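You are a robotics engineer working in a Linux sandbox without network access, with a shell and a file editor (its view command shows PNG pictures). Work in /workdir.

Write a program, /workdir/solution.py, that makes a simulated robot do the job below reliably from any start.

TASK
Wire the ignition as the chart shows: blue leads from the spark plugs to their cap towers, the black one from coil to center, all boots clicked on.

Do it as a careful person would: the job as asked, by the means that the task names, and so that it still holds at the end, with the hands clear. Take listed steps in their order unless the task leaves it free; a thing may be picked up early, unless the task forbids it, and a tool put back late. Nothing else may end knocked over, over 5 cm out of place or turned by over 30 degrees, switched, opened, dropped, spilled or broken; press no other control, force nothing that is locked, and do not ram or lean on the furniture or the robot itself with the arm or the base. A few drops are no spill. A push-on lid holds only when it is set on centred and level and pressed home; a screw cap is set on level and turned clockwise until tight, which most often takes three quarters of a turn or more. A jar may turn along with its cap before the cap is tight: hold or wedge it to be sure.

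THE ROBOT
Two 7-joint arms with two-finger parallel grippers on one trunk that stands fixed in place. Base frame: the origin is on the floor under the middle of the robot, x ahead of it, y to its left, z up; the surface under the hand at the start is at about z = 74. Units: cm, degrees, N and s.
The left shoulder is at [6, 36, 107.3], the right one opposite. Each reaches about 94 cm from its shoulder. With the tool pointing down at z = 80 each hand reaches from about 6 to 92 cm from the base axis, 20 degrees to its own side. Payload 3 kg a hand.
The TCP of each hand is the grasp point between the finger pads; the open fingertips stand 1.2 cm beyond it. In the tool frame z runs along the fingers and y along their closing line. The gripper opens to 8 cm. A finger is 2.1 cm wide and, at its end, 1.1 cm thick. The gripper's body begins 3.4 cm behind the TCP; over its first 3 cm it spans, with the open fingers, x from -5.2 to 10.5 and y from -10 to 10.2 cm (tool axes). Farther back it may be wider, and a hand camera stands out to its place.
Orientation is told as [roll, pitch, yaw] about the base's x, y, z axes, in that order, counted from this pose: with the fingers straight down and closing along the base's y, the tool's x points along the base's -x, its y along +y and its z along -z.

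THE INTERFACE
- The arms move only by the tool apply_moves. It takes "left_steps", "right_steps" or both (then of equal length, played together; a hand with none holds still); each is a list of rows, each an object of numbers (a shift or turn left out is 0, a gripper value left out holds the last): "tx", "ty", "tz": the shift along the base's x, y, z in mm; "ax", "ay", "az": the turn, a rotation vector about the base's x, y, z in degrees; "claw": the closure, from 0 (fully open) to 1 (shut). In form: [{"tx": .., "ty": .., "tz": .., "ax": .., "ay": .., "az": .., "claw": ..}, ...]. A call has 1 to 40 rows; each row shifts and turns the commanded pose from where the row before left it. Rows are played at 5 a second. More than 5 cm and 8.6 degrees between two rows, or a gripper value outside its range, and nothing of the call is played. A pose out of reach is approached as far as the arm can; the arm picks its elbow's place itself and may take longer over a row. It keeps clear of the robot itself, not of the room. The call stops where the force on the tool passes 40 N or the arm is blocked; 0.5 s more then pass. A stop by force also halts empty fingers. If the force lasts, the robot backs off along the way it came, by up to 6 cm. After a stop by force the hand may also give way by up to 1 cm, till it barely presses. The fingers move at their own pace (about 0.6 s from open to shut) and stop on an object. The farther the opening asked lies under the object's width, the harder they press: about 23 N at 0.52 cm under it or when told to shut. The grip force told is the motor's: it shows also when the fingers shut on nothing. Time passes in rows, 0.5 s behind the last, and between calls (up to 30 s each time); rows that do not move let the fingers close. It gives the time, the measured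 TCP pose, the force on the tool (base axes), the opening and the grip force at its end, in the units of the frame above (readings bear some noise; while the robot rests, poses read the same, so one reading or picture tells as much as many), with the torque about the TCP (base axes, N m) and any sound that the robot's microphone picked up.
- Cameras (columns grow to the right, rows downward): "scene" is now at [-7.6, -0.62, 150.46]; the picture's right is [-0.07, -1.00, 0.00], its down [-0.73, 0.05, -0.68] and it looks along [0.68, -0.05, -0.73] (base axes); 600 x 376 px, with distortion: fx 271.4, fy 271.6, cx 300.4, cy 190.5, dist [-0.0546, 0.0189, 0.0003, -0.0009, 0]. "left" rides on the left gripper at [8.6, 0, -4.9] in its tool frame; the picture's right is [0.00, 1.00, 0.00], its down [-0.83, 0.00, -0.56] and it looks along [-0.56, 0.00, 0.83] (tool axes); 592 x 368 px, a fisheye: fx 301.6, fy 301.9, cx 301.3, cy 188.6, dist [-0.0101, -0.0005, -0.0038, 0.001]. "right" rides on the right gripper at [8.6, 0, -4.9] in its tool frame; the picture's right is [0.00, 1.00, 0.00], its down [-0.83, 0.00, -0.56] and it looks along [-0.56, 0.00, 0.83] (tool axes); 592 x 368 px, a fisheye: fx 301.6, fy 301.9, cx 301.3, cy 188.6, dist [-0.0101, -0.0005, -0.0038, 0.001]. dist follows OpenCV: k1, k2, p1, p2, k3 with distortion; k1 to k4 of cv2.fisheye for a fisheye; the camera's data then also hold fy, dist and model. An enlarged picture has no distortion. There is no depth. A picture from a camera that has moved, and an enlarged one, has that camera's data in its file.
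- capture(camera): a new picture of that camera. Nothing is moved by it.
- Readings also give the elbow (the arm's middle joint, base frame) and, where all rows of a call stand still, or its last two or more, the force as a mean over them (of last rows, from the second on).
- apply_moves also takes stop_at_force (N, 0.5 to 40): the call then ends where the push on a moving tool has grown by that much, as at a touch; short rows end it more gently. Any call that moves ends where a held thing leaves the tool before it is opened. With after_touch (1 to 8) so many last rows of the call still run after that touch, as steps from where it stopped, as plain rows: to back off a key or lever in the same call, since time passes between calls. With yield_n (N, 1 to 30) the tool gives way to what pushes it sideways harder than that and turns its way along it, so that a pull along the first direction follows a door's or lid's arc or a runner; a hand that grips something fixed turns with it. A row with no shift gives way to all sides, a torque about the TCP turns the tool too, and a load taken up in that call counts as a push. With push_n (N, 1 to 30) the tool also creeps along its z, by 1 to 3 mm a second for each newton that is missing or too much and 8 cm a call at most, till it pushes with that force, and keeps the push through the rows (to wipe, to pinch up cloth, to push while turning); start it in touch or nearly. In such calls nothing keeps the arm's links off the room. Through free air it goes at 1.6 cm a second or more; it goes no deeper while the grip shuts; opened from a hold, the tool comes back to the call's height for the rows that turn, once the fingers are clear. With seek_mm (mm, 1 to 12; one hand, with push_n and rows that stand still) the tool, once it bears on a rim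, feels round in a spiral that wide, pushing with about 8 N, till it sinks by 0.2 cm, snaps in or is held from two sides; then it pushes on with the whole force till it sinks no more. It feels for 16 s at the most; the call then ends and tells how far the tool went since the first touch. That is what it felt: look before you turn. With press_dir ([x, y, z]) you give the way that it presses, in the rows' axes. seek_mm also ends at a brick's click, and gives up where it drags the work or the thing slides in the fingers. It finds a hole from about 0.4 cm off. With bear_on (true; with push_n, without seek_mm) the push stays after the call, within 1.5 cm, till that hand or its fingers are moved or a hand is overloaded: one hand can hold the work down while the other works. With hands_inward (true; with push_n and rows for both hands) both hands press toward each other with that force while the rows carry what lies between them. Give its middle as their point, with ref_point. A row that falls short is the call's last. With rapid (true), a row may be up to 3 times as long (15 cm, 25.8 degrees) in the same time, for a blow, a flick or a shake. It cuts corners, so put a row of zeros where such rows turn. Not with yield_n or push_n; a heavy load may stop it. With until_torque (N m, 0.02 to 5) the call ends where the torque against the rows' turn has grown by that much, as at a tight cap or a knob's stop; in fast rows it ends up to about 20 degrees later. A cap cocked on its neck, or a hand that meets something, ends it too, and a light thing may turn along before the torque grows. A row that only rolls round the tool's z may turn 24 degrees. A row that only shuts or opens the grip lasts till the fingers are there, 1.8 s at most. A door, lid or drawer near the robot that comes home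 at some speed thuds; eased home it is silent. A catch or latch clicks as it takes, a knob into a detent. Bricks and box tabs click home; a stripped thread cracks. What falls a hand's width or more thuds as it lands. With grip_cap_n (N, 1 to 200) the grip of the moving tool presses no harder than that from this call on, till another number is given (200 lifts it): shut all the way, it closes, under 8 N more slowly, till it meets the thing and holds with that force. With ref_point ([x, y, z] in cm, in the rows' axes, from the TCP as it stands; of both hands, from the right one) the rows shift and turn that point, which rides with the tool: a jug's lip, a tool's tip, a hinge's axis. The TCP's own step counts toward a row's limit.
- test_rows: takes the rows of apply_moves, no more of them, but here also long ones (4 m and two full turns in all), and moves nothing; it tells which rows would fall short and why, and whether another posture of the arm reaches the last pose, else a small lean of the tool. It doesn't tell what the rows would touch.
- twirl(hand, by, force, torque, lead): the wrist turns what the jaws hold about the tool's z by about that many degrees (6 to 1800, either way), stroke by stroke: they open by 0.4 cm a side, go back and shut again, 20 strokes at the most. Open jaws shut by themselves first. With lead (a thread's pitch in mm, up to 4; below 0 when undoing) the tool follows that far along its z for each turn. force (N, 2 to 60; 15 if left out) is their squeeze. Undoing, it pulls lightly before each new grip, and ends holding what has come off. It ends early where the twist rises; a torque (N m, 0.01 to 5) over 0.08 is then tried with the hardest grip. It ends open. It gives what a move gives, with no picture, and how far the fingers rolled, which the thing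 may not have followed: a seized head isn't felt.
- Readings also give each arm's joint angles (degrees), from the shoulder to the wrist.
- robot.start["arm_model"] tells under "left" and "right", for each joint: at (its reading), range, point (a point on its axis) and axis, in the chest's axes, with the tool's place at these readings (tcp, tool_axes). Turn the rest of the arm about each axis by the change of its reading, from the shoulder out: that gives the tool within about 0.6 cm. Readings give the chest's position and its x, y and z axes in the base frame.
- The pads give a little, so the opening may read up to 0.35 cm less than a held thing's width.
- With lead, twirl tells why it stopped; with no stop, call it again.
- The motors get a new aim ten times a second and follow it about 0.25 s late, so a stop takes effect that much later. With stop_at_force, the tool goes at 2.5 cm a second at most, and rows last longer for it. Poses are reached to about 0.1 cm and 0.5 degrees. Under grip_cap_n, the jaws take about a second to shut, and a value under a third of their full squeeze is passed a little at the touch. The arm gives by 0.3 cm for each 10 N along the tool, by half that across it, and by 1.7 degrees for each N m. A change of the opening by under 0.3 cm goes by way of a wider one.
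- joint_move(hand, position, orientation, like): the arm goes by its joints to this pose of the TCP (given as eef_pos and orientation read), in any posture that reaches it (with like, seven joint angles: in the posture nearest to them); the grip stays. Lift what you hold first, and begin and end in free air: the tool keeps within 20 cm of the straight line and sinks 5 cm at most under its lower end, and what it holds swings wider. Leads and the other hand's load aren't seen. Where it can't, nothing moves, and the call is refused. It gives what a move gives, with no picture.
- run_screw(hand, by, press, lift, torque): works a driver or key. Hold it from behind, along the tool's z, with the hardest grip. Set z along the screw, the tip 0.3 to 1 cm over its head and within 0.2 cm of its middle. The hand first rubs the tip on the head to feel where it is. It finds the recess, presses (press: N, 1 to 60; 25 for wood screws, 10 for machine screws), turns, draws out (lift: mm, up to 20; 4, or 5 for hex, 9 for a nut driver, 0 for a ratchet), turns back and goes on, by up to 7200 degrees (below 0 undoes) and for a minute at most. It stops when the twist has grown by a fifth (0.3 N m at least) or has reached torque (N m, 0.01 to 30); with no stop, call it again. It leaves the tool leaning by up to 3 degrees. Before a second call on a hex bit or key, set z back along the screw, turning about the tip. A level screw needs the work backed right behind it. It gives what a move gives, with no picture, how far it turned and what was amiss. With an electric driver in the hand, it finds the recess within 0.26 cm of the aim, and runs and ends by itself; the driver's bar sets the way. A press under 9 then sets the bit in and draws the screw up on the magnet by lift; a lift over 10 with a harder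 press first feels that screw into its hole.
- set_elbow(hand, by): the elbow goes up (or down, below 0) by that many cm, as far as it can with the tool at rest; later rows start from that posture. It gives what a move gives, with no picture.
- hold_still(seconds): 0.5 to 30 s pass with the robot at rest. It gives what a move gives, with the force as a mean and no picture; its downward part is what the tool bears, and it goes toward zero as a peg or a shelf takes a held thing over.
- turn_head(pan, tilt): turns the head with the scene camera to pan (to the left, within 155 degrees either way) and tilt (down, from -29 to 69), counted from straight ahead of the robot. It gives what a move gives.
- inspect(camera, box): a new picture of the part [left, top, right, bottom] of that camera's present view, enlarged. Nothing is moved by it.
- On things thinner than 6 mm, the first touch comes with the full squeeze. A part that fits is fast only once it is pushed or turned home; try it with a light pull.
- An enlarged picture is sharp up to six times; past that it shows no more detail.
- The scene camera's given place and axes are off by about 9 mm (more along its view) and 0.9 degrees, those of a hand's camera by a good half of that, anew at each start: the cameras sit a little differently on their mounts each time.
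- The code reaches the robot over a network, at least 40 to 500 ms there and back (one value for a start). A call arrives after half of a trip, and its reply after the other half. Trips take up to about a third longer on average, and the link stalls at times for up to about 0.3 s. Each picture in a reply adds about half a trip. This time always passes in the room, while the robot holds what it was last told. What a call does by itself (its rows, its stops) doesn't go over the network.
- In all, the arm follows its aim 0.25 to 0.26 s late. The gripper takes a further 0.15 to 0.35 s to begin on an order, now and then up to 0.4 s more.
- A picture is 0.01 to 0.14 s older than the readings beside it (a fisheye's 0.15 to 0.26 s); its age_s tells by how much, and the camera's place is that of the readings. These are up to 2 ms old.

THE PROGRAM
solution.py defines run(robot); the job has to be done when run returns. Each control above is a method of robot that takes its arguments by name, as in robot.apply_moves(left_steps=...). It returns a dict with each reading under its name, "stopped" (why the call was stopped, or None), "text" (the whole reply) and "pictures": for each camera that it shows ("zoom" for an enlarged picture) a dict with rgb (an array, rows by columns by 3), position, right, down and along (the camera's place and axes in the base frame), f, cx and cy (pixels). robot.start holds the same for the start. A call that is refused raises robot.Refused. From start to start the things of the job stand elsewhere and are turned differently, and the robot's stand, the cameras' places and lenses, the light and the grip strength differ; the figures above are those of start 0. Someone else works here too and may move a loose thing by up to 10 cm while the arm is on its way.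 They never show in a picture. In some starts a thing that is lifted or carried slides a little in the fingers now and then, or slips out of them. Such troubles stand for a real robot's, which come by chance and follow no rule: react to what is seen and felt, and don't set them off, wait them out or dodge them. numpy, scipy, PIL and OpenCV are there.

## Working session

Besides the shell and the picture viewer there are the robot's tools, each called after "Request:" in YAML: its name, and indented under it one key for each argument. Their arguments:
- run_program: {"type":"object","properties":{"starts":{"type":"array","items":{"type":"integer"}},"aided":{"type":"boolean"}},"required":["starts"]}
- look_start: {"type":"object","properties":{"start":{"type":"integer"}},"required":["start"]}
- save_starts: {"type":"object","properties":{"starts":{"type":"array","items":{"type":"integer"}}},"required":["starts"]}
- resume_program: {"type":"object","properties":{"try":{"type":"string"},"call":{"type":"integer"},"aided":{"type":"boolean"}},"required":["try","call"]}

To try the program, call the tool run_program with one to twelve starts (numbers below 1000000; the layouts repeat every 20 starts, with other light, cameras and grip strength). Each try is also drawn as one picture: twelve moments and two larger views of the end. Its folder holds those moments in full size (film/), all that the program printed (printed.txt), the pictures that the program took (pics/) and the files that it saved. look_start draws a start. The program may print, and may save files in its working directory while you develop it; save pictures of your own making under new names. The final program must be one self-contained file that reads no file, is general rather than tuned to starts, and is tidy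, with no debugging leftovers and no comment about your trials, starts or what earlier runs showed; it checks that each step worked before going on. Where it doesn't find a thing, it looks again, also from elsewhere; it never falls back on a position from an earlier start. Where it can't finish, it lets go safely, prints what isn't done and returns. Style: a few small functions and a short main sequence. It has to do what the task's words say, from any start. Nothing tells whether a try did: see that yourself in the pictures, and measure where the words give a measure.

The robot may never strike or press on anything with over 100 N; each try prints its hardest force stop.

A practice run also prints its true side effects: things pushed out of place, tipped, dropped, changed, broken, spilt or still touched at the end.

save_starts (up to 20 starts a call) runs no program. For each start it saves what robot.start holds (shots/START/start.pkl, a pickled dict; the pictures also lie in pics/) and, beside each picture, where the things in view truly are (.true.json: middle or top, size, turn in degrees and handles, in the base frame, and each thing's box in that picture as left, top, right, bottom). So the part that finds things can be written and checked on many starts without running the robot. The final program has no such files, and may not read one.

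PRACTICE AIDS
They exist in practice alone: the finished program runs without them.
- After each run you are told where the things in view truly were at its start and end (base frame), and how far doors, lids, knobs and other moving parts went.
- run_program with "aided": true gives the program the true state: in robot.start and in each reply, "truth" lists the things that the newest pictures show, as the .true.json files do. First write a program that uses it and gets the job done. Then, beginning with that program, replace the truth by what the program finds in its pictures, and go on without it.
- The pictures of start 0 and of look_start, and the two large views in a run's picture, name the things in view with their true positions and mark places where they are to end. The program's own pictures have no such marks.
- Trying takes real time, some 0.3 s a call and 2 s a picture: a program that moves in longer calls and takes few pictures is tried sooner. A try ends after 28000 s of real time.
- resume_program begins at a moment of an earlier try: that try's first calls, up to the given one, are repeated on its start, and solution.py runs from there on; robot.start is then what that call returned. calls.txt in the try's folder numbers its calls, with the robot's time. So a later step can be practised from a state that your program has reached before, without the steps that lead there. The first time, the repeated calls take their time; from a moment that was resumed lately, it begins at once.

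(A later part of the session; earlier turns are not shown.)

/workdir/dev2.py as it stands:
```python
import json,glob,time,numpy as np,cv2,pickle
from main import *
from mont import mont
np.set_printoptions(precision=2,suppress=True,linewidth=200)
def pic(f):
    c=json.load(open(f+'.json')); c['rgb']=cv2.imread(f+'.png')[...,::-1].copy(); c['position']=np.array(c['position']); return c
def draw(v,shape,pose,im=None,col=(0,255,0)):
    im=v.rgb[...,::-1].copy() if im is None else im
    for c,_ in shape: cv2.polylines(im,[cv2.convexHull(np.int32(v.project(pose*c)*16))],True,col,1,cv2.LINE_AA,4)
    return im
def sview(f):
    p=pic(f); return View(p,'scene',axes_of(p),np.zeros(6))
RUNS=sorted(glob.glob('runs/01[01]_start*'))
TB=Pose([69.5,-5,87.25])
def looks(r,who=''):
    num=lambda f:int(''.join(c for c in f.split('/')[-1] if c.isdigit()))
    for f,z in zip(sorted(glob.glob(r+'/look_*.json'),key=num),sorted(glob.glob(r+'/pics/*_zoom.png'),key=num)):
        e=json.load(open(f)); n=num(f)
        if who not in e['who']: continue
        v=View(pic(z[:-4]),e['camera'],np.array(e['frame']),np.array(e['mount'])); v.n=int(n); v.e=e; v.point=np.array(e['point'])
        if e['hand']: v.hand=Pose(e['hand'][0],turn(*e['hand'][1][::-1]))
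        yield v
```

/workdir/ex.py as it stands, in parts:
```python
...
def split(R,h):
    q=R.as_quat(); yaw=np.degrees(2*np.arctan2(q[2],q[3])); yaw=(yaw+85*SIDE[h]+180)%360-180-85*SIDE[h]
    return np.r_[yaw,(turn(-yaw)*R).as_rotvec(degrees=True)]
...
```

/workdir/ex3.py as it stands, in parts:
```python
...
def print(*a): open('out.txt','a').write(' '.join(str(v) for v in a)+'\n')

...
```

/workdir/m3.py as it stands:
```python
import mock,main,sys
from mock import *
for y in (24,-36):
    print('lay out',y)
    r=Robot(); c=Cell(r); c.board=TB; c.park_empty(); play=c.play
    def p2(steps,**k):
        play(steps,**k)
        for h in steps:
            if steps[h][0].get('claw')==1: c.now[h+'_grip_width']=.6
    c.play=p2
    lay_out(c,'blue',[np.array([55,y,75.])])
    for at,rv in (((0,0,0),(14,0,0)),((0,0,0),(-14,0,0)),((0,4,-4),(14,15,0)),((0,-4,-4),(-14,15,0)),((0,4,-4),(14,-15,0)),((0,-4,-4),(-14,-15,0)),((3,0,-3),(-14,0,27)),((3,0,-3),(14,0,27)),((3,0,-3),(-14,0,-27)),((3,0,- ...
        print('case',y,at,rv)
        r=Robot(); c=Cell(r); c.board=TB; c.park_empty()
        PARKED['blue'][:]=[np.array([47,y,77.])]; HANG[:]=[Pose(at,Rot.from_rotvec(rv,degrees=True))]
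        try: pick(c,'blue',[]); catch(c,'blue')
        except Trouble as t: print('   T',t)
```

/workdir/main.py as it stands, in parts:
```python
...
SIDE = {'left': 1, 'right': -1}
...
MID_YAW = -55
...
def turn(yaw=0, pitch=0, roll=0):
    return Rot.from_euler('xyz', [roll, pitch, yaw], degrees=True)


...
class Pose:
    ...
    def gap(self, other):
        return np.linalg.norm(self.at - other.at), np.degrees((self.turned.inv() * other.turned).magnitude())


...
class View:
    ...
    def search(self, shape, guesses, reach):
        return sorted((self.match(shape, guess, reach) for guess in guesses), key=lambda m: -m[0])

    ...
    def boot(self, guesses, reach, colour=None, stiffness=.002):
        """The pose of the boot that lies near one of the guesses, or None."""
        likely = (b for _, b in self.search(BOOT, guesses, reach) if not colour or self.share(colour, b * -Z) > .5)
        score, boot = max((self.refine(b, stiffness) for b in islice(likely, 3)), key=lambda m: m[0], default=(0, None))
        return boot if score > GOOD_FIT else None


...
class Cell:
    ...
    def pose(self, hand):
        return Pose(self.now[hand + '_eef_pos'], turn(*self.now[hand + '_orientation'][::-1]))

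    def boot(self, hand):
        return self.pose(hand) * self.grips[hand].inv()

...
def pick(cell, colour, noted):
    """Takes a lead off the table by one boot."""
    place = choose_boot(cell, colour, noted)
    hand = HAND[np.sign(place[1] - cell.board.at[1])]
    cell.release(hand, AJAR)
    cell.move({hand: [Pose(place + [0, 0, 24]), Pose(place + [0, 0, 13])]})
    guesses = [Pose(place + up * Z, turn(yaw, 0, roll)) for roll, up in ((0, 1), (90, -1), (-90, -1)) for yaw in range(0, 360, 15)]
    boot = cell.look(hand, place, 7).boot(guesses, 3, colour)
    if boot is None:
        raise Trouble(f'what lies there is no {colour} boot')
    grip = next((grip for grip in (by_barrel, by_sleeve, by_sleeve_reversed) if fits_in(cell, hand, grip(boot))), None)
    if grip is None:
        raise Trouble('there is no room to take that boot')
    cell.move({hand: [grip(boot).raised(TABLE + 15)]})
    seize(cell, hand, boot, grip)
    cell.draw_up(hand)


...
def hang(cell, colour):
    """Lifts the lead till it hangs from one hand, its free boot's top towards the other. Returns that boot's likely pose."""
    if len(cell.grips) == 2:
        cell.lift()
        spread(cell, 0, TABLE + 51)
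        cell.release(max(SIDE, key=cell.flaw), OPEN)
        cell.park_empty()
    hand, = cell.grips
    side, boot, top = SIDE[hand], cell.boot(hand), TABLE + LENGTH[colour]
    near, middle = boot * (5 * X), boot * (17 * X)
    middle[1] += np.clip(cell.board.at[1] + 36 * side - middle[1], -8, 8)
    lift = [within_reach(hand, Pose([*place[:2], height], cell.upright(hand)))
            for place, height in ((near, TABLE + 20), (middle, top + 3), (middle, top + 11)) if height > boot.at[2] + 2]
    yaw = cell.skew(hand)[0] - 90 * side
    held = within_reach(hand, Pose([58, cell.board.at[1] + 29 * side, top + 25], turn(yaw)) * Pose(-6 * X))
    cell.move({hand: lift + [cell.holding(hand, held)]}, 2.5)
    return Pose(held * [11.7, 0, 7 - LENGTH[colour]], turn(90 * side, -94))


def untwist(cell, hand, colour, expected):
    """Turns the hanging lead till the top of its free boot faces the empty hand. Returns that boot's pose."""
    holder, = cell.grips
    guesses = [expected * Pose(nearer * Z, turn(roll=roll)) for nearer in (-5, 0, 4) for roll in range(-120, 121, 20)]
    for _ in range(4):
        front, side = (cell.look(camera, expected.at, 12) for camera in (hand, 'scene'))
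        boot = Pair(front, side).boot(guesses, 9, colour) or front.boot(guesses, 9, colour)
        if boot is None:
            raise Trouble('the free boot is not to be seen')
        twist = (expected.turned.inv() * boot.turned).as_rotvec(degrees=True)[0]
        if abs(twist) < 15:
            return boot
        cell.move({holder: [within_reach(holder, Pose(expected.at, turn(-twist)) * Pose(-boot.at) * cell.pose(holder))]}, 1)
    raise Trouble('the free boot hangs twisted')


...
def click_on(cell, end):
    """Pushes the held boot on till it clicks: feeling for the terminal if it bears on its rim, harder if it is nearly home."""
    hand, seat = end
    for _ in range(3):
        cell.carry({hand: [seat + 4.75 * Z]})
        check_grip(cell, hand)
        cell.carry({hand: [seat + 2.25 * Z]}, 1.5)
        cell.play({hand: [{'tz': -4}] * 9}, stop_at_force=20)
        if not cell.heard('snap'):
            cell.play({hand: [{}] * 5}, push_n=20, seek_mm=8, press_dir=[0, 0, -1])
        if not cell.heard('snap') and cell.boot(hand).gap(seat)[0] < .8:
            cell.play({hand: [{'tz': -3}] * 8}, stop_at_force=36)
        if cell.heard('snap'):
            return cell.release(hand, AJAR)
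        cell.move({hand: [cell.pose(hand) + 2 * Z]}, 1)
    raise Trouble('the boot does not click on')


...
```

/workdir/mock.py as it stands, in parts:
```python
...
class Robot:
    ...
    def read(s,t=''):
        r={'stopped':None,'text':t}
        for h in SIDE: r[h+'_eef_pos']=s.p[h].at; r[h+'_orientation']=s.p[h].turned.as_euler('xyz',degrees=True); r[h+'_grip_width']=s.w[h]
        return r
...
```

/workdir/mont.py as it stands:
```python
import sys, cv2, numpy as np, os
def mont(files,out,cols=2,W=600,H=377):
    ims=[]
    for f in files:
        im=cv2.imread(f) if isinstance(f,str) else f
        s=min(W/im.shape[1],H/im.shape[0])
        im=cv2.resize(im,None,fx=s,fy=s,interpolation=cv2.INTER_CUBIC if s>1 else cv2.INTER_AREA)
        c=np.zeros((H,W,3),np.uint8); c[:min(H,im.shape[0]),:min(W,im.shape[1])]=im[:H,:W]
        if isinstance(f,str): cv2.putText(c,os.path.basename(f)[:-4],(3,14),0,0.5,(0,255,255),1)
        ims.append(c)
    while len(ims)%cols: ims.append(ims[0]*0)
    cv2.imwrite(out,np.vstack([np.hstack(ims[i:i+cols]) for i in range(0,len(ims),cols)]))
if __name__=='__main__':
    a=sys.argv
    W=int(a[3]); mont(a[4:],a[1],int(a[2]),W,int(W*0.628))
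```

View /workdir/m.jpg

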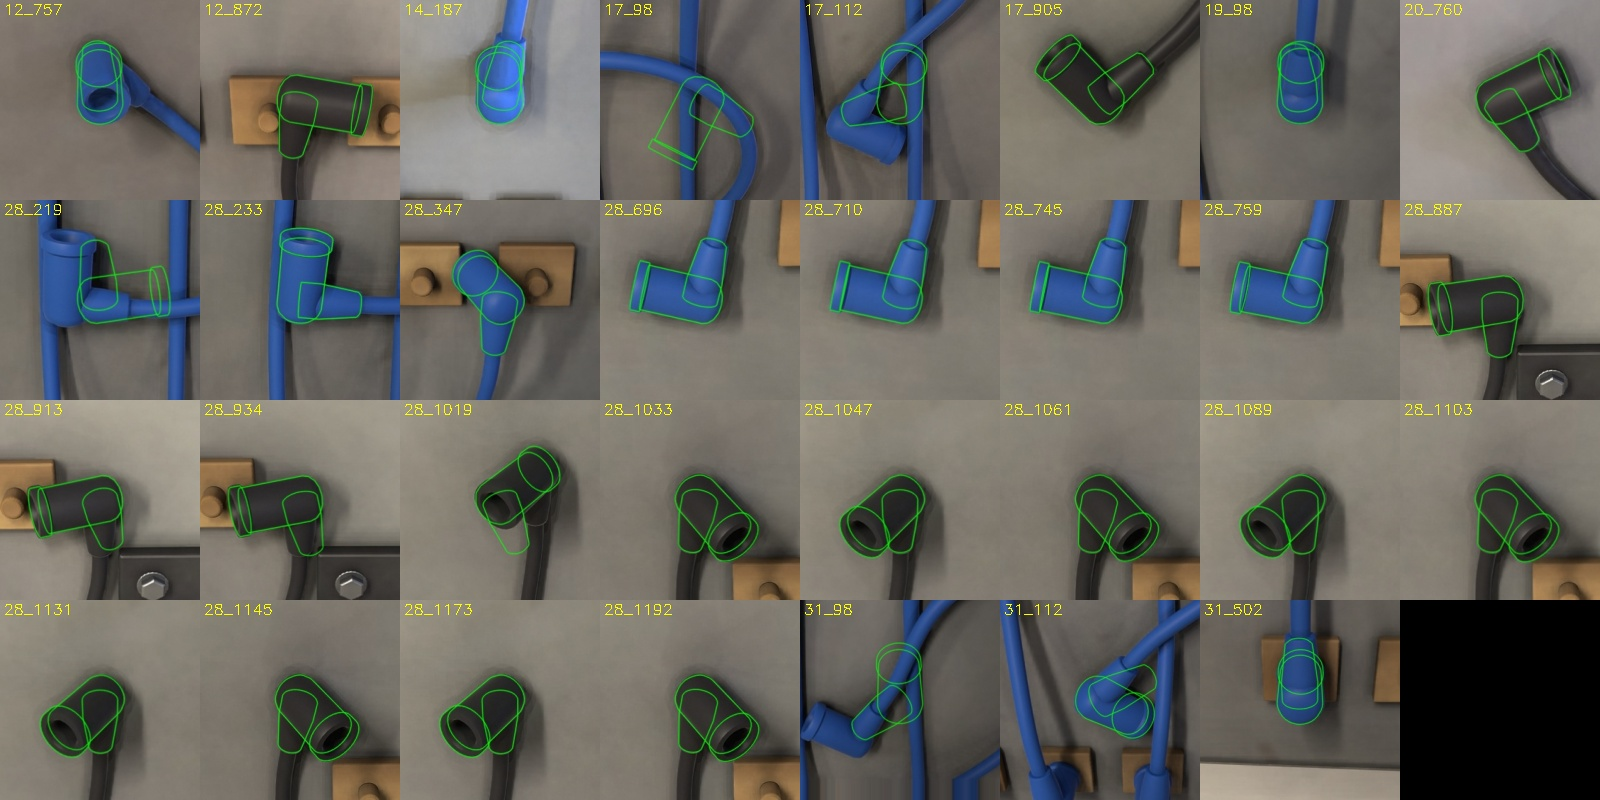

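```bash
cd /workdir && awk '/^#/{n=substr($1,2)+0} n>=322 && n<=336' runs/027_start24/out.txt | sed -e "s/[(),']//g" | cut -c1-260; grep -h "held thing left" runs/02[0-7]_start*/out.txt | awk '{print $3}' | sort | uniq -c; for f in runs/02[0-7]_start*/out.txt; do n=$(grep -c "held thing left" $f); [ $n -gt 0 ] && echo -n "$(echo $f | cut -c6-17):$n "; done
```

```text
#326 501.2 fit l [55.22 -12.09 95.61] [0 -7 27] [0 0 1] 1.74 39 r [74.21 -30.98 99.59] [0 -7 135] [0 0 2] 4.4 0
#327 503.2 fit r [74.19 -31.06 99.56] [0 -7 135] [0 0 0] 4.4 0
#328 504.7 fit r [74.22 -31.03 99.62] [0 -7 135] [-1 0 1] 0.03 30
PRINT lead 5: the right hand lost its boot
#329 505.6 park_empty l [55.24 -12.05 95.6] [0 -7 28] [0 0 -1] 1.74 39
#330 506.7 release<park<park_empty r [74.22 -31.04 99.62] [0 -7 135] [0 0 -1] 2.69 0
#331 512.0 park<park_empty r [52.03 -33.92 104.91] [0 0 0] [0 2 0] 2.69 0
#332 513.0 park<park_empty r [51.95 -34.03 104.96] [0 0 0] [1 -1 0] 2.69 0
#333 516.5 hang<catch l [69.86 4.32 116.11] [0 0 28] [0 0 0] 0.0 30 stopped in row 15 left hand: the held thing left the tool; the commanded pose is now the measured one
PRINT lead 5: the left hand lost its boot
#334 517.8 release<park<park_empty l [69.83 4.28 115.95] [0 0 28] [1 0 0] 2.7 0
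#335 520.5 park<park_empty l [51.88 33.88 104.92] [0 0 0] [0 0 0] 2.7 0
#336 521.5 park<park_empty l [52.0 34.01 105.01] [0 0 0] [1 -1 0] 2.7 0
      1 4:
     13 hang<catch
      1 pick_cable<lay_out
020_start0/o:1 020_start10/:1 020_start2/o:1 020_start4/o:1 020_start5/o:1 020_start9/o:1 021_start15/:1 021_start16/:1 022_start22/:1 026_start26/:1 027_start12/:2 027_start19/:2 027_start24/:1 
```

```bash
cd /workdir && python3 - <<'E'
s=open('main.py').read()
def rep(a,b):
    global s
    assert s.count(a)==1,a
    s=s.replace(a,b)
rep('''    guesses = [Pose(place + up * Z, turn(yaw, 0, roll)) for roll, up in ((0, 1), (90, -1), (-90, -1)) for yaw in range(0, 360, 15)]
''','''    guesses = [Pose(place + (Z if abs(roll) < 90 else -Z), turn(yaw, 0, roll))
               for roll in range(-135, 136, 45) for yaw in range(0, 360, 15)]
''')
rep('''    middle[1] += np.clip(cell.board.at[1] + 36 * side - middle[1], -8, 8)
''','''    middle[:2] += np.clip([62, cell.board.at[1] + 36 * side] - middle[:2], [-8, -8], [14, 8])
''')
rep('''    for _ in range(4):
        front, side''','''    for leeway in (5, 7, 10, 15):
        front, side''')
rep('''        if abs(twist) < 15:
''','''        if abs(twist) < 15 and boot.gap(expected)[0] < leeway:
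''')
rep('''    """Turns the hanging lead till the top of its free boot faces the empty hand. Returns that boot's pose."""''','''    """Moves the hanging lead till the top of its free boot faces the empty hand. Returns that boot's pose."""''')
rep("stop_at_force=36","stop_at_force=35")
open('main.py','w').write(s)
E
python3 mock.py | tail -3; python3 m3.py | grep -B1 err | cut -c1-150; cat > t24.py <<'E'
from dev2 import *
import re
E=[]
for r in sorted(glob.glob('runs/027_start*')):
    L=open(r+'/out.txt').read(); coil=int(re.search(r'#(\d+)',L.split('LEAD coil')[1])[1]) if 'LEAD coil' in L else 1e9
    old={int(n):(float(s),np.array(p.split(),float),np.array(a.split(),float)) for n,s,p,a in re.findall(r'FIT (\d+) pick \S+ score (\S+) \[(.*?)\] \[(.*?)\]',L)}
    for v in looks(r,'pick'):
        if v.e['who']!='pick' or old[v.n][0]<=.55: continue
        place=v.point; c='black' if v.n>coil else 'blue'
        g=[Pose(place + (Z if abs(roll) < 90 else -Z), turn(yaw, 0, roll)) for roll in range(-135, 136, 45) for yaw in range(0, 360, 15)]
        b=v.boot(g,3,c); o=Pose(old[v.n][1],turn(*old[v.n][2][::-1])); d=b.gap(o) if b else (9,99); E.append(d)
        if d[0]>.4 or d[1]>6: print(r[-2:],v.n,old[v.n],b and (b.at,b.turned.as_euler('xyz',degrees=True).round()))
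print(len(E),np.percentile(E,[50,90,100],axis=0))
E
timeout 570 python3 t24.py
```

```text
coil lead left [69.5 -5.  90. ] -110 [ 70.5 -19.5  88.8] 180
All seven leads are clicked on.
232 1767
case 24 (-3, 4, -5) (80, 0, 0)
   ['untwist', 'catch'] left [ 61.4  16.8 136.1] [-170.   -0.   -7.   -0.] err 0.60 margin 26 j4 [   9   29   20   33   -7  125 -146]
--
case -36 (-3, -4, -5) (-80, 0, 0)
   ['untwist', 'catch'] right [ 63.8 -25.7 136.1] [170.   0.  -7.  -0.] err 0.71 margin 20 j4 [   7   26    4   37    1  123 -159]
94 [[0.01 0.5 ]
 [0.01 0.69]
 [0.14 3.25]]
```

```bash
cd /workdir && grep -h "heard:.*pop" runs/02[2-7]_start*/out.txt | awk '{print $3}' | sort | uniq -c; grep -h -o "heard: [a-z ]*" runs/026_start*/out.txt | sed 's/ stopped.*//; s/ the .*//' | sort | uniq -c; sed -n '/^def hang/,/^def fit(/p' main.py; python3 -m pyflakes main.py 2>&1 | head; awk 'length>140' main.py | wc -l; wc -l main.py
```

```text
      3 unplug
    140 heard: snap
      1 heard: thud
def hang(cell, colour):
    """Lifts the lead till it hangs from one hand, its free boot's top towards the other. Returns that boot's likely pose."""
    if len(cell.grips) == 2:
        cell.lift()
        spread(cell, 0, TABLE + 51)
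        cell.release(max(SIDE, key=cell.flaw), OPEN)
        cell.park_empty()
    hand, = cell.grips
    side, boot, top = SIDE[hand], cell.boot(hand), TABLE + LENGTH[colour]
    near, middle = boot * (5 * X), boot * (17 * X)
    middle[:2] += np.clip([62, cell.board.at[1] + 36 * side] - middle[:2], [-8, -8], [14, 8])
    lift = [within_reach(hand, Pose([*place[:2], height], cell.upright(hand)))
            for place, height in ((near, TABLE + 20), (middle, top + 3), (middle, top + 11)) if height > boot.at[2] + 2]
    yaw = cell.skew(hand)[0] - 90 * side
    held = within_reach(hand, Pose([58, cell.board.at[1] + 29 * side, top + 25], turn(yaw)) * Pose(-6 * X))
    cell.move({hand: lift + [cell.holding(hand, held)]}, 2.5)
    return Pose(held * [11.7, 0, 7 - LENGTH[colour]], turn(90 * side, -94))


def untwist(cell, hand, colour, expected):
    """Moves the hanging lead till the top of its free boot faces the empty hand. Returns that boot's pose."""
    holder, = cell.grips
    guesses = [expected * Pose(nearer * Z, turn(roll=roll)) for nearer in (-5, 0, 4) for roll in range(-120, 121, 20)]
    for leeway in (5, 7, 10, 15):
        front, side = (cell.look(camera, expected.at, 12) for camera in (hand, 'scene'))
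        boot = Pair(front, side).boot(guesses, 9, colour) or front.boot(guesses, 9, colour)
        if boot is None:
            raise Trouble('the free boot is not to be seen')
        twist = (expected.turned.inv() * boot.turned).as_rotvec(degrees=True)[0]
        if abs(twist) < 15 and boot.gap(expected)[0] < leeway:
            return boot
        cell.move({holder: [within_reach(holder, Pose(expected.at, turn(-twist)) * Pose(-boot.at) * cell.pose(holder))]}, 1)
    raise Trouble('the free boot hangs twisted')


def catch(cell, colour):
    """Hangs the lead, takes its free boot with the other hand and brings both boots upright."""
    expected = hang(cell, colour)
    side, = (SIDE[holder] for holder in cell.grips)
    hand = HAND[-side]
    cell.release(hand, WIDE)
    cell.move({hand: [Pose([62, cell.board.at[1] - 7 * side, 108], turn(110 * side)), by_barrel(expected) * Pose(10 * Z)]})
    boot = untwist(cell, hand, colour, expected)
    cell.move({hand: [by_barrel(boot) * Pose(5 * Z)]})
    grab(cell, hand, boot, by_barrel)
    spread(cell, 10 * side, TABLE + 28.6)
    for hand in sorted(SIDE, key=cell.flaw, reverse=True):
        check_grip(cell, hand)


def check_grip(cell, hand):
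    """Looks whether the boot has slid in the fingers, and allows for that."""
    boot = cell.boot(hand)
    view = cell.look(hand, boot.at, 5)
    seen = view.boot([boot], 2, stiffness=.04) or view.boot([boot * Pose(turned=turn(0, a)) for a in range(-60, 61, 10)], 2)
    if seen and max(np.divide(seen.gap(boot), (.3, 8))) > 1:
        cell.grips[hand] = seen.inv() * cell.pose(hand)
    if cell.flaw(hand) > 1:
        raise Trouble(f'the {hand} hand needs a better grip')


def click_on(cell, end):
    """Pushes the held boot on till it clicks: feeling for the terminal if it bears on its rim, harder if it is nearly home."""
    hand, seat = end
    for _ in range(3):
        cell.carry({hand: [seat + 4.75 * Z]})
        check_grip(cell, hand)
        cell.carry({hand: [seat + 2.25 * Z]}, 1.5)
        cell.play({hand: [{'tz': -4}] * 9}, stop_at_force=20)
        if not cell.heard('snap'):
            cell.play({hand: [{}] * 5}, push_n=20, seek_mm=8, press_dir=[0, 0, -1])
        if not cell.heard('snap') and cell.boot(hand).gap(seat)[0] < .8:
            cell.play({hand: [{'tz': -3}] * 8}, stop_at_force=35)
        if cell.heard('snap'):
            return cell.release(hand, AJAR)
        cell.move({hand: [cell.pose(hand) + 2 * Z]}, 1)
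    raise Trouble('the boot does not click on')


def fit(cell, lead):
python3.13: No module named pyflakes
1
743 main.py
```

```bash
cd /workdir && sed -i 's/np.clip(\[62, cell.board.at\[1\] + 36 \* side\]/np.clip([64, cell.board.at[1] + 36 * side]/' main.py && python3 mock.py | tail -2 && cp main.py main_v24.py && cp main.py solution.py && python3 -c "import solution" && grep -n -E "open\(|truth|json|pickle" solution.py; awk 'length>140{print FILENAME": "FNR": "$0}' solution.py; md5sum solution.py
```

```text
All seven leads are clicked on.
232 1770
solution.py: 500:     return np.linalg.norm(lean) < 25 and abs(yaw - MID_YAW * SIDE[hand]) < 150 and not ((abs(x + 2.6) < 8.2) & (abs(y) < 10.3) & (z > 3)).any()
1cc5d16f3a080b8b885d222547d78ed3  solution.py
```

```bash
cd /workdir && python3 - <<'E'
s=open('main.py').read()
a='''    return np.linalg.norm(lean) < 25 and abs(yaw - MID_YAW * SIDE[hand]) < 150 and not ((abs(x + 2.6) < 8.2) & (abs(y) < 10.3) & (z > 3)).any()
'''
b='''    in_the_way = (abs(x + 2.6) < 8.2) & (abs(y) < 10.3) & (z > 3)
    return np.linalg.norm(lean) < 25 and abs(yaw - MID_YAW * SIDE[hand]) < 150 and not in_the_way.any()
'''
assert a in s; open('main.py','w').write(s.replace(a,b))
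E
python3 mock.py | tail -2 && cp main.py main_v24.py && cp main.py solution.py && python3 -c "import solution" && md5sum solution.py
```

```text
All seven leads are clicked on.
232 1770
85c96d66709fc56be0fa6c67b747a91e  solution.py
```

Request:
run_program:
  starts: [40,141,242,343,444,545,646,747,848,949,1058,1159]

```text
start 40: the program ran to its end; ended at 851 s after 557 calls; force stops 0; side effects: none; picture: runs/028_start40/film.png
truly, at the start (base frame, cm): blue spark lead middle [64.0, 16.5, 75.6]; blue lead boot middle [80.4, 16.5, 76.3], turned 180.0 degrees; blue lead boot middle [47.6, 16.5, 76.3], turned 0.0 degrees; blue spark lead middle [64.0, 21.3, 75.6]; blue lead boot middle [80.4, 21.3, 76.3], turned 180.0 degrees; blue lead boot middle [47.6, 21.3, 76.3], turned 0.0 degrees; blue spark lead middle [64.0, 26.1, 75.6]; blue lead boot middle [80.4, 26.1, 76.3], turned 180.0 degrees; blue lead boot middle [47.6, 26.1, 76.3], turned 0.0 degrees; blue spark lead middle [64.0, 30.9, 75.6]; blue lead boot middle [80.4, 30.9, 76.3], turned 180.0 degrees; blue lead boot middle [47.6, 30.9, 76.3], turned 0.0 degrees; blue spark lead middle [64.0, -33.8, 75.6]; blue lead boot middle [80.4, -33.8, 76.3], turned 180.0 degrees; blue lead boot middle [47.6, -33.8, 76.3], turned 0.0 degrees; blue spark lead middle [64.0, -38.6, 75.6]
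truly, at the end (base frame, cm): blue spark lead middle [63.4, -8.9, 84.0]; blue lead boot middle [56.0, 1.7, 82.0], turned -24.0 degrees; blue lead boot middle [69.4, -10.6, 87.1], turned -103.0 degrees; blue spark lead middle [61.5, -0.6, 84.3]; blue lead boot middle [69.2, 0.6, 87.3], turned 120.0 degrees; blue lead boot middle [56.0, -11.5, 81.9], turned 39.0 degrees; blue spark lead middle [69.1, -17.1, 85.0]; blue lead boot middle [56.1, -16.4, 81.9], turned 8.0 degrees; blue lead boot middle [74.0, -8.1, 87.1], turned -79.0 degrees; blue spark lead middle [67.2, 3.6, 84.4]; blue lead boot middle [73.8, -1.9, 87.1], turned 99.0 degrees; blue lead boot middle [56.1, -2.4, 81.9], turned 20.0 degrees; blue spark lead middle [62.6, -14.1, 84.5]; blue lead boot middle [65.0, -8.1, 87.1], turned -104.0 degrees; blue lead boot middle [56.0, -7.5, 82.0], turned -22.0 degrees; blue spark lead middle [64.9, 8.2, 86.3]
lead 2: the left hand lost its boot
lead 2: the right hand needs a better grip
All seven leads are clicked on.

start 141: the program ran to its end; ended at 739 s after 505 calls; force stops 0; side effects: none; picture: runs/028_start141/film.png
truly, at the start (base frame, cm): blue spark lead middle [64.0, 16.5, 75.6]; blue lead boot middle [80.4, 16.5, 76.3], turned 180.0 degrees; blue lead boot middle [47.6, 16.5, 76.3], turned 0.0 degrees; blue spark lead middle [64.0, 21.3, 75.6]; blue lead boot middle [80.4, 21.3, 76.3], turned 180.0 degrees; blue lead boot middle [47.6, 21.3, 76.3], turned 0.0 degrees; blue spark lead middle [64.0, 26.1, 75.6]; blue lead boot middle [80.4, 26.1, 76.3], turned 180.0 degrees; blue lead boot middle [47.6, 26.1, 76.3], turned 0.0 degrees; blue spark lead middle [64.0, 30.9, 75.6]; blue lead boot middle [80.4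, 30.9, 76.3], turned 180.0 degrees; blue lead boot middle [47.6, 30.9, 76.3], turned 0.0 degrees; blue spark lead middle [64.0, -33.8, 75.6]; blue lead boot middle [80.4, -33.8, 76.3], turned 180.0 degrees; blue lead boot middle [47.6, -33.8, 76.3], turned 0.0 degrees; blue spark lead middle [64.0, -38.6, 75.6]
truly, at the end (base frame, cm): blue spark lead middle [63.4, -9.3, 84.1]; blue lead boot middle [56.0, 1.6, 82.0], turned -29.0 degrees; blue lead boot middle [69.4, -10.6, 87.1], turned -102.0 degrees; blue spark lead middle [63.2, -0.4, 83.8]; blue lead boot middle [69.3, 0.6, 87.1], turned 105.0 degrees; blue lead boot middle [56.0, -11.5, 81.9], turned 35.0 degrees; blue spark lead middle [69.1, -17.1, 85.0]; blue lead boot middle [56.1, -16.4, 81.9], turned 8.0 degrees; blue lead boot middle [73.9, -8.1, 87.1], turned -80.0 degrees; blue spark lead middle [67.2, 3.7, 83.4]; blue lead boot middle [73.7, -1.9, 87.1], turned 101.0 degrees; blue lead boot middle [56.1, -2.5, 81.9], turned 22.0 degrees; blue spark lead middle [61.3, -13.0, 85.0]; blue lead boot middle [65.0, -8.1, 87.1], turned -104.0 degrees; blue lead boot middle [56.0, -7.5, 82.0], turned -21.0 degrees; blue spark lead middle [65.4, 7.7, 85.6]
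All seven leads are clicked on.

start 242: the program ran to its end; ended at 876 s after 562 calls; force stops 0; side effects: none; picture: runs/028_start242/film.png
truly, at the start (base frame, cm): blue spark lead middle [64.0, 16.5, 75.6]; blue lead boot middle [80.4, 16.5, 76.3], turned 180.0 degrees; blue lead boot middle [47.6, 16.5, 76.3], turned 0.0 degrees; blue spark lead middle [64.0, 21.3, 75.6]; blue lead boot middle [80.4, 21.3, 76.3], turned 180.0 degrees; blue lead boot middle [47.6, 21.3, 76.3], turned 0.0 degrees; blue spark lead middle [64.0, 26.1, 75.6]; blue lead boot middle [80.4, 26.1, 76.3], turned 180.0 degrees; blue lead boot middle [47.6, 26.1, 76.3], turned 0.0 degrees; blue spark lead middle [64.0, 30.9, 75.6]; blue lead boot middle [80.4, 30.9, 76.3], turned 180.0 degrees; blue lead boot middle [47.6, 30.9, 76.3], turned 0.0 degrees; blue spark lead middle [64.0, -33.8, 75.6]; blue lead boot middle [80.4, -33.8, 76.3], turned 180.0 degrees; blue lead boot middle [47.6, -33.8, 76.3], turned 0.0 degrees; blue spark lead middle [64.0, -38.6, 75.6]
truly, at the end (base frame, cm): blue spark lead middle [63.7, -8.1, 85.1]; blue lead boot middle [56.0, 1.7, 82.0], turned -18.0 degrees; blue lead boot middle [69.3, -10.6, 87.1], turned -104.0 degrees; blue spark lead middle [63.0, -0.3, 83.7]; blue lead boot middle [69.3, 0.6, 87.1], turned 105.0 degrees; blue lead boot middle [56.0, -11.5, 81.9], turned 38.0 degrees; blue spark lead middle [69.0, -17.2, 84.9]; blue lead boot middle [56.1, -16.4, 81.9], turned 8.0 degrees; blue lead boot middle [73.9, -8.2, 87.1], turned -80.0 degrees; blue spark lead middle [67.5, 3.4, 83.8]; blue lead boot middle [73.8, -1.9, 87.1], turned 95.0 degrees; blue lead boot middle [56.1, -2.5, 82.0], turned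 19.0 degrees; blue spark lead middle [62.2, -14.2, 84.5]; blue lead boot middle [65.0, -8.1, 87.1], turned -105.0 degrees; blue lead boot middle [56.0, -7.5, 82.0], turned -24.0 degrees; blue spark lead middle [65.1, 8.0, 85.8]
lead 6: the left hand needs a better grip
All seven leads are clicked on.

start 343: the program ran to its end; ended at 726 s after 505 calls; force stops 0; side effects: none; picture: runs/028_start343/film.png
truly, at the start (base frame, cm): blue spark lead middle [64.0, 16.5, 75.6]; blue lead boot middle [80.4, 16.5, 76.3], turned 180.0 degrees; blue lead boot middle [47.6, 16.5, 76.3], turned 0.0 degrees; blue spark lead middle [64.0, 21.3, 75.6]; blue lead boot middle [80.4, 21.3, 76.3], turned 180.0 degrees; blue lead boot middle [47.6, 21.3, 76.3], turned 0.0 degrees; blue spark lead middle [64.0, 26.1, 75.6]; blue lead boot middle [80.4, 26.1, 76.3], turned 180.0 degrees; blue lead boot middle [47.6, 26.1, 76.3], turned 0.0 degrees; blue spark lead middle [64.0, 30.9, 75.6]; blue lead boot middle [80.4, 30.9, 76.3], turned 180.0 degrees; blue lead boot middle [47.6, 30.9, 76.3], turned 0.0 degrees; blue spark lead middle [64.0, -33.8, 75.6]; blue lead boot middle [80.4, -33.8, 76.3], turned 180.0 degrees; blue lead boot middle [47.6, -33.8, 76.3], turned 0.0 degrees; blue spark lead middle [64.0, -38.6, 75.6]
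truly, at the end (base frame, cm): blue spark lead middle [63.8, -8.6, 85.2]; blue lead boot middle [56.0, 1.6, 82.0], turned -24.0 degrees; blue lead boot middle [69.3, -10.6, 87.1], turned -106.0 degrees; blue spark lead middle [63.3, -0.1, 83.6]; blue lead boot middle [69.4, 0.6, 87.1], turned 103.0 degrees; blue lead boot middle [56.0, -11.5, 81.9], turned 37.0 degrees; blue spark lead middle [69.1, -17.2, 85.0]; blue lead boot middle [56.1, -16.4, 81.9], turned 7.0 degrees; blue lead boot middle [73.9, -8.1, 87.1], turned -80.0 degrees; blue spark lead middle [67.3, 3.7, 83.3]; blue lead boot middle [73.8, -1.9, 87.1], turned 99.0 degrees; blue lead boot middle [56.1, -2.4, 81.9], turned 23.0 degrees; blue spark lead middle [62.4, -14.2, 84.5]; blue lead boot middle [65.0, -8.1, 87.1], turned -104.0 degrees; blue lead boot middle [56.0, -7.5, 82.0], turned -22.0 degrees; blue spark lead middle [64.5, 8.1, 86.4]
All seven leads are clicked on.

start 444: the program ran to its end; ended at 898 s after 505 calls; force stops 0; side effects: none; picture: runs/028_start444/film.png
truly, at the start (base frame, cm): blue spark lead middle [64.0, 16.5, 75.6]; blue lead boot middle [80.4, 16.5, 76.3], turned -180.0 degrees; blue lead boot middle [47.6, 16.5, 76.3], turned 0.0 degrees; blue spark lead middle [64.0, 21.3, 75.6]; blue lead boot middle [80.4, 21.3, 76.3], turned -180.0 degrees; blue lead boot middle [47.6, 21.3, 76.3], turned 0.0 degrees; blue spark lead middle [64.0, 26.1, 75.6]; blue lead boot middle [80.4, 26.1, 76.3], turned -180.0 degrees; blue lead boot middle [47.6, 26.1, 76.3], turned 0.0 degrees; blue spark lead middle [64.0, 30.9, 75.6]; blue lead boot middle [80.4, 30.9, 76.3], turned -180.0 degrees; blue lead boot middle [47.6, 30.9, 76.3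], turned 0.0 degrees; blue spark lead middle [64.0, -33.8, 75.6]; blue lead boot middle [80.4, -33.8, 76.3], turned -180.0 degrees; blue lead boot middle [47.6, -33.8, 76.3], turned 0.0 degrees; blue spark lead middle [64.0, -38.6, 75.6]
truly, at the end (base frame, cm): blue spark lead middle [63.3, -9.0, 84.3]; blue lead boot middle [56.0, 1.6, 82.0], turned -26.0 degrees; blue lead boot middle [69.3, -10.6, 87.1], turned -105.0 degrees; blue spark lead middle [63.7, -1.0, 85.0]; blue lead boot middle [69.3, 0.6, 87.1], turned 104.0 degrees; blue lead boot middle [56.0, -11.5, 81.9], turned 34.0 degrees; blue spark lead middle [69.1, -16.8, 85.3]; blue lead boot middle [56.1, -16.4, 81.9], turned 7.0 degrees; blue lead boot middle [73.9, -8.1, 87.1], turned -80.0 degrees; blue spark lead middle [67.3, 3.5, 84.3]; blue lead boot middle [73.8, -1.9, 87.2], turned 95.0 degrees; blue lead boot middle [56.1, -2.5, 81.9], turned 21.0 degrees; blue spark lead middle [62.1, -14.1, 84.6]; blue lead boot middle [65.0, -8.1, 87.1], turned -104.0 degrees; blue lead boot middle [56.0, -7.5, 82.0], turned -24.0 degrees; blue spark lead middle [65.3, 7.9, 85.5]
All seven leads are clicked on.

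start 545: the program ran to its end; ended at 837 s after 505 calls; force stops 0; side effects: none; picture: runs/028_start545/film.png
truly, at the start (base frame, cm): blue spark lead middle [64.0, 16.5, 75.6]; blue lead boot middle [80.4, 16.5, 76.3], turned -180.0 degrees; blue lead boot middle [47.6, 16.5, 76.3], turned 0.0 degrees; blue spark lead middle [64.0, 21.3, 75.6]; blue lead boot middle [80.4, 21.3, 76.3], turned -180.0 degrees; blue lead boot middle [47.6, 21.3, 76.3], turned 0.0 degrees; blue spark lead middle [64.0, 26.1, 75.6]; blue lead boot middle [80.4, 26.1, 76.3], turned -180.0 degrees; blue lead boot middle [47.6, 26.1, 76.3], turned 0.0 degrees; blue spark lead middle [64.0, 30.9, 75.6]; blue lead boot middle [80.4, 30.9, 76.3], turned -180.0 degrees; blue lead boot middle [47.6, 30.9, 76.3], turned 0.0 degrees; blue spark lead middle [64.0, -33.8, 75.6]; blue lead boot middle [80.4, -33.8, 76.3], turned -180.0 degrees; blue lead boot middle [47.6, -33.8, 76.3], turned 0.0 degrees; blue spark lead middle [64.0, -38.6, 75.6]
truly, at the end (base frame, cm): blue spark lead middle [63.5, -9.0, 84.0]; blue lead boot middle [56.0, 1.6, 82.0], turned -26.0 degrees; blue lead boot middle [69.3, -10.6, 87.1], turned -104.0 degrees; blue spark lead middle [63.2, -0.3, 83.6]; blue lead boot middle [69.3, 0.6, 87.1], turned 104.0 degrees; blue lead boot middle [56.0, -11.5, 81.9], turned 35.0 degrees; blue spark lead middle [69.6, -16.0, 84.9]; blue lead boot middle [56.1, -16.4, 81.9], turned 9.0 degrees; blue lead boot middle [73.9, -8.1, 87.1], turned -80.0 degrees; blue spark lead middle [67.8, 3.4, 83.8]; blue lead boot middle [73.8, -1.8, 87.1], turned 98.0 degrees; blue lead boot middle [56.1, -2.5, 81.9], turned 21.0 degrees; blue spark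 lead middle [62.8, -14.2, 84.3]; blue lead boot middle [65.0, -8.1, 87.1], turned -104.0 degrees; blue lead boot middle [56.0, -7.5, 82.0], turned -22.0 degrees; blue spark lead middle [63.6, 7.8, 87.1]
All seven leads are clicked on.

start 646: the program ran to its end; ended at 875 s after 506 calls; force stops 0; side effects: none; picture: runs/028_start646/film.png
truly, at the start (base frame, cm): blue spark lead middle [64.0, 16.5, 75.6]; blue lead boot middle [80.4, 16.5, 76.3], turned 180.0 degrees; blue lead boot middle [47.6, 16.5, 76.3], turned 0.0 degrees; blue spark lead middle [64.0, 21.3, 75.6]; blue lead boot middle [80.4, 21.3, 76.3], turned 180.0 degrees; blue lead boot middle [47.6, 21.3, 76.3], turned 0.0 degrees; blue spark lead middle [64.0, 26.1, 75.6]; blue lead boot middle [80.4, 26.1, 76.3], turned 180.0 degrees; blue lead boot middle [47.6, 26.1, 76.3], turned 0.0 degrees; blue spark lead middle [64.0, 30.9, 75.6]; blue lead boot middle [80.4, 30.9, 76.3], turned 180.0 degrees; blue lead boot middle [47.6, 30.9, 76.3], turned 0.0 degrees; blue spark lead middle [64.0, -33.8, 75.6]; blue lead boot middle [80.4, -33.8, 76.3], turned 180.0 degrees; blue lead boot middle [47.6, -33.8, 76.3], turned 0.0 degrees; blue spark lead middle [64.0, -38.6, 75.6]
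truly, at the end (base frame, cm): blue spark lead middle [63.4, -9.0, 84.1]; blue lead boot middle [56.0, 1.6, 82.0], turned -26.0 degrees; blue lead boot middle [69.3, -10.6, 87.1], turned -105.0 degrees; blue spark lead middle [63.0, -0.3, 83.7]; blue lead boot middle [69.3, 0.6, 87.1], turned 105.0 degrees; blue lead boot middle [56.1, -11.5, 81.9], turned 36.0 degrees; blue spark lead middle [69.0, -17.1, 85.1]; blue lead boot middle [56.1, -16.4, 81.9], turned 8.0 degrees; blue lead boot middle [73.9, -8.1, 87.1], turned -81.0 degrees; blue spark lead middle [67.3, 3.5, 83.6]; blue lead boot middle [73.8, -1.9, 87.1], turned 97.0 degrees; blue lead boot middle [56.1, -2.5, 81.9], turned 20.0 degrees; blue spark lead middle [62.7, -13.9, 84.5]; blue lead boot middle [65.0, -8.1, 87.1], turned -104.0 degrees; blue lead boot middle [56.0, -7.5, 82.0], turned -21.0 degrees; blue spark lead middle [62.1, 7.1, 86.7]
All seven leads are clicked on.

start 747: the program ran to its end; ended at 873 s after 505 calls; force stops 0; side effects: none; picture: runs/028_start747/film.png
truly, at the start (base frame, cm): blue spark lead middle [64.0, 16.5, 75.6]; blue lead boot middle [80.4, 16.5, 76.3], turned -180.0 degrees; blue lead boot middle [47.6, 16.5, 76.3], turned 0.0 degrees; blue spark lead middle [64.0, 21.3, 75.6]; blue lead boot middle [80.4, 21.3, 76.3], turned -180.0 degrees; blue lead boot middle [47.6, 21.3, 76.3], turned 0.0 degrees; blue spark lead middle [64.0, 26.1, 75.6]; blue lead boot middle [80.4, 26.1, 76.3], turned -180.0 degrees; blue lead boot middle [47.6, 26.1, 76.3], turned 0.0 degrees; blue spark lead middle [64.0, 30.9, 75.6]; blue lead boot middle [80.4, 30.9, 76.3], turned -180.0 degrees; blue lead boot middle [47.6, 30.9, 76.3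], turned 0.0 degrees; blue spark lead middle [64.0, -33.8, 75.6]; blue lead boot middle [80.4, -33.8, 76.3], turned -180.0 degrees; blue lead boot middle [47.6, -33.8, 76.3], turned 0.0 degrees; blue spark lead middle [64.0, -38.6, 75.6]
truly, at the end (base frame, cm): blue spark lead middle [63.9, -8.8, 85.2]; blue lead boot middle [56.0, 1.7, 82.0], turned -21.0 degrees; blue lead boot middle [69.3, -10.6, 87.1], turned -104.0 degrees; blue spark lead middle [63.8, -0.3, 83.9]; blue lead boot middle [69.3, 0.7, 87.1], turned 105.0 degrees; blue lead boot middle [56.0, -11.5, 81.9], turned 33.0 degrees; blue spark lead middle [69.0, -17.1, 85.0]; blue lead boot middle [56.1, -16.4, 81.9], turned 9.0 degrees; blue lead boot middle [73.9, -8.2, 87.1], turned -80.0 degrees; blue spark lead middle [67.2, 3.8, 83.7]; blue lead boot middle [73.8, -1.9, 87.1], turned 99.0 degrees; blue lead boot middle [56.1, -2.5, 81.9], turned 24.0 degrees; blue spark lead middle [61.2, -12.6, 85.1]; blue lead boot middle [65.0, -8.1, 87.2], turned -105.0 degrees; blue lead boot middle [56.0, -7.5, 82.0], turned -19.0 degrees; blue spark lead middle [65.5, 7.7, 85.3]
All seven leads are clicked on.

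start 848: the program ran to its end; ended at 833 s after 506 calls; force stops 0; side effects: none; picture: runs/028_start848/film.png
truly, at the start (base frame, cm): blue spark lead middle [64.0, 16.5, 75.6]; blue lead boot middle [80.4, 16.5, 76.3], turned 180.0 degrees; blue lead boot middle [47.6, 16.5, 76.3], turned 0.0 degrees; blue spark lead middle [64.0, 21.3, 75.6]; blue lead boot middle [80.4, 21.3, 76.3], turned 180.0 degrees; blue lead boot middle [47.6, 21.3, 76.3], turned 0.0 degrees; blue spark lead middle [64.0, 26.1, 75.6]; blue lead boot middle [80.4, 26.1, 76.3], turned 180.0 degrees; blue lead boot middle [47.6, 26.1, 76.3], turned 0.0 degrees; blue spark lead middle [64.0, 30.9, 75.6]; blue lead boot middle [80.4, 30.9, 76.3], turned 180.0 degrees; blue lead boot middle [47.6, 30.9, 76.3], turned 0.0 degrees; blue spark lead middle [64.0, -33.8, 75.6]; blue lead boot middle [80.4, -33.8, 76.3], turned 180.0 degrees; blue lead boot middle [47.6, -33.8, 76.3], turned 0.0 degrees; blue spark lead middle [64.0, -38.6, 75.6]
truly, at the end (base frame, cm): blue spark lead middle [63.9, -8.3, 85.2]; blue lead boot middle [56.0, 1.7, 82.0], turned -21.0 degrees; blue lead boot middle [69.3, -10.7, 87.1], turned -105.0 degrees; blue spark lead middle [63.3, -0.3, 83.6]; blue lead boot middle [69.4, 0.6, 87.1], turned 104.0 degrees; blue lead boot middle [56.0, -11.5, 81.9], turned 34.0 degrees; blue spark lead middle [69.0, -17.1, 85.0]; blue lead boot middle [56.1, -16.4, 81.9], turned 9.0 degrees; blue lead boot middle [73.9, -8.1, 87.1], turned -80.0 degrees; blue spark lead middle [67.3, 3.8, 83.1]; blue lead boot middle [73.8, -1.9, 87.1], turned 99.0 degrees; blue lead boot middle [56.1, -2.4, 81.9], turned 24.0 degrees; blue spark lead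 middle [62.6, -14.1, 84.5]; blue lead boot middle [65.0, -8.1, 87.1], turned -105.0 degrees; blue lead boot middle [56.0, -7.5, 82.0], turned -23.0 degrees; blue spark lead middle [65.5, 7.6, 84.7]
All seven leads are clicked on.

start 949: the program ran to its end; ended at 762 s after 505 calls; force stops 0; side effects: none; picture: runs/028_start949/film.png
truly, at the start (base frame, cm): blue spark lead middle [64.0, 16.5, 75.6]; blue lead boot middle [80.4, 16.5, 76.3], turned -180.0 degrees; blue lead boot middle [47.6, 16.5, 76.3], turned 0.0 degrees; blue spark lead middle [64.0, 21.3, 75.6]; blue lead boot middle [80.4, 21.3, 76.3], turned -180.0 degrees; blue lead boot middle [47.6, 21.3, 76.3], turned 0.0 degrees; blue spark lead middle [64.0, 26.1, 75.6]; blue lead boot middle [80.4, 26.1, 76.3], turned -180.0 degrees; blue lead boot middle [47.6, 26.1, 76.3], turned 0.0 degrees; blue spark lead middle [64.0, 30.9, 75.6]; blue lead boot middle [80.4, 30.9, 76.3], turned -180.0 degrees; blue lead boot middle [47.6, 30.9, 76.3], turned 0.0 degrees; blue spark lead middle [64.0, -33.8, 75.6]; blue lead boot middle [80.4, -33.8, 76.3], turned -180.0 degrees; blue lead boot middle [47.6, -33.8, 76.3], turned 0.0 degrees; blue spark lead middle [64.0, -38.6, 75.6]
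truly, at the end (base frame, cm): blue spark lead middle [63.5, -9.0, 84.3]; blue lead boot middle [56.0, 1.6, 82.0], turned -28.0 degrees; blue lead boot middle [69.4, -10.6, 87.2], turned -104.0 degrees; blue spark lead middle [63.3, -0.4, 83.7]; blue lead boot middle [69.3, 0.6, 87.1], turned 105.0 degrees; blue lead boot middle [56.0, -11.5, 81.9], turned 33.0 degrees; blue spark lead middle [69.1, -17.2, 85.0]; blue lead boot middle [56.1, -16.5, 81.9], turned 6.0 degrees; blue lead boot middle [73.9, -8.1, 87.1], turned -80.0 degrees; blue spark lead middle [67.4, 3.8, 83.5]; blue lead boot middle [73.8, -1.9, 87.1], turned 97.0 degrees; blue lead boot middle [56.1, -2.4, 81.9], turned 23.0 degrees; blue spark lead middle [62.4, -14.2, 84.5]; blue lead boot middle [65.0, -8.1, 87.1], turned -104.0 degrees; blue lead boot middle [56.0, -7.5, 82.0], turned -23.0 degrees; blue spark lead middle [64.7, 7.9, 86.4]
All seven leads are clicked on.

start 1058: the program ran to its end; ended at 813 s after 505 calls; force stops 0; side effects: none; picture: runs/028_start1058/film.png
truly, at the start (base frame, cm): blue spark lead middle [64.0, 16.5, 75.6]; blue lead boot middle [80.4, 16.5, 76.3], turned 180.0 degrees; blue lead boot middle [47.6, 16.5, 76.3], turned 0.0 degrees; blue spark lead middle [64.0, 21.3, 75.6]; blue lead boot middle [80.4, 21.3, 76.3], turned 180.0 degrees; blue lead boot middle [47.6, 21.3, 76.3], turned 0.0 degrees; blue spark lead middle [64.0, 26.1, 75.6]; blue lead boot middle [80.4, 26.1, 76.3], turned 180.0 degrees; blue lead boot middle [47.6, 26.1, 76.3], turned 0.0 degrees; blue spark lead middle [64.0, 30.9, 75.6]; blue lead boot middle [80.4, 30.9, 76.3], turned 180.0 degrees; blue lead boot middle [47.6, 30.9, 76.3],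 turned 0.0 degrees; blue spark lead middle [64.0, -33.8, 75.6]; blue lead boot middle [80.4, -33.8, 76.3], turned 180.0 degrees; blue lead boot middle [47.6, -33.8, 76.3], turned 0.0 degrees; blue spark lead middle [64.0, -38.6, 75.6]
truly, at the end (base frame, cm): blue spark lead middle [63.5, -8.7, 84.2]; blue lead boot middle [56.0, 1.6, 82.0], turned -22.0 degrees; blue lead boot middle [69.3, -10.6, 87.1], turned -105.0 degrees; blue spark lead middle [63.2, -0.5, 83.7]; blue lead boot middle [69.3, 0.6, 87.1], turned 105.0 degrees; blue lead boot middle [56.0, -11.5, 81.9], turned 33.0 degrees; blue spark lead middle [69.1, -17.1, 85.1]; blue lead boot middle [56.1, -16.4, 81.9], turned 9.0 degrees; blue lead boot middle [73.9, -8.1, 87.1], turned -79.0 degrees; blue spark lead middle [67.3, 3.6, 83.8]; blue lead boot middle [73.8, -1.9, 87.1], turned 99.0 degrees; blue lead boot middle [56.1, -2.5, 81.9], turned 23.0 degrees; blue spark lead middle [62.2, -13.9, 84.6]; blue lead boot middle [65.0, -8.1, 87.1], turned -104.0 degrees; blue lead boot middle [56.0, -7.5, 82.0], turned -21.0 degrees; blue spark lead middle [65.4, 7.8, 84.8]
All seven leads are clicked on.

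start 1159: the program ran to its end; ended at 844 s after 505 calls; force stops 0; side effects: none; picture: runs/028_start1159/film.png
truly, at the start (base frame, cm): blue spark lead middle [64.0, 16.5, 75.6]; blue lead boot middle [80.4, 16.5, 76.3], turned 180.0 degrees; blue lead boot middle [47.6, 16.5, 76.3], turned 0.0 degrees; blue spark lead middle [64.0, 21.3, 75.6]; blue lead boot middle [80.4, 21.3, 76.3], turned 180.0 degrees; blue lead boot middle [47.6, 21.3, 76.3], turned 0.0 degrees; blue spark lead middle [64.0, 26.1, 75.6]; blue lead boot middle [80.4, 26.1, 76.3], turned 180.0 degrees; blue lead boot middle [47.6, 26.1, 76.3], turned 0.0 degrees; blue spark lead middle [64.0, 30.9, 75.6]; blue lead boot middle [80.4, 30.9, 76.3], turned 180.0 degrees; blue lead boot middle [47.6, 30.9, 76.3], turned 0.0 degrees; blue spark lead middle [64.0, -33.8, 75.6]; blue lead boot middle [80.4, -33.8, 76.3], turned 180.0 degrees; blue lead boot middle [47.6, -33.8, 76.3], turned 0.0 degrees; blue spark lead middle [64.0, -38.6, 75.6]
truly, at the end (base frame, cm): blue spark lead middle [63.5, -8.9, 84.2]; blue lead boot middle [56.0, 1.6, 82.0], turned -26.0 degrees; blue lead boot middle [69.3, -10.6, 87.1], turned -105.0 degrees; blue spark lead middle [63.3, -0.3, 83.7]; blue lead boot middle [69.4, 0.6, 87.1], turned 104.0 degrees; blue lead boot middle [56.0, -11.5, 81.9], turned 35.0 degrees; blue spark lead middle [69.0, -17.1, 85.0]; blue lead boot middle [56.1, -16.4, 81.9], turned 8.0 degrees; blue lead boot middle [73.9, -8.1, 87.1], turned -80.0 degrees; blue spark lead middle [67.5, 3.4, 83.3]; blue lead boot middle [73.8, -1.9, 87.1], turned 97.0 degrees; blue lead boot middle [56.1, -2.5, 81.9], turned 21.0 degrees; blue spark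 lead middle [62.1, -13.9, 84.6]; blue lead boot middle [65.0, -8.1, 87.1], turned -106.0 degrees; blue lead boot middle [56.0, -7.5, 82.0], turned -22.0 degrees; blue spark lead middle [63.1, 7.6, 87.2]
All seven leads are clicked on.
```

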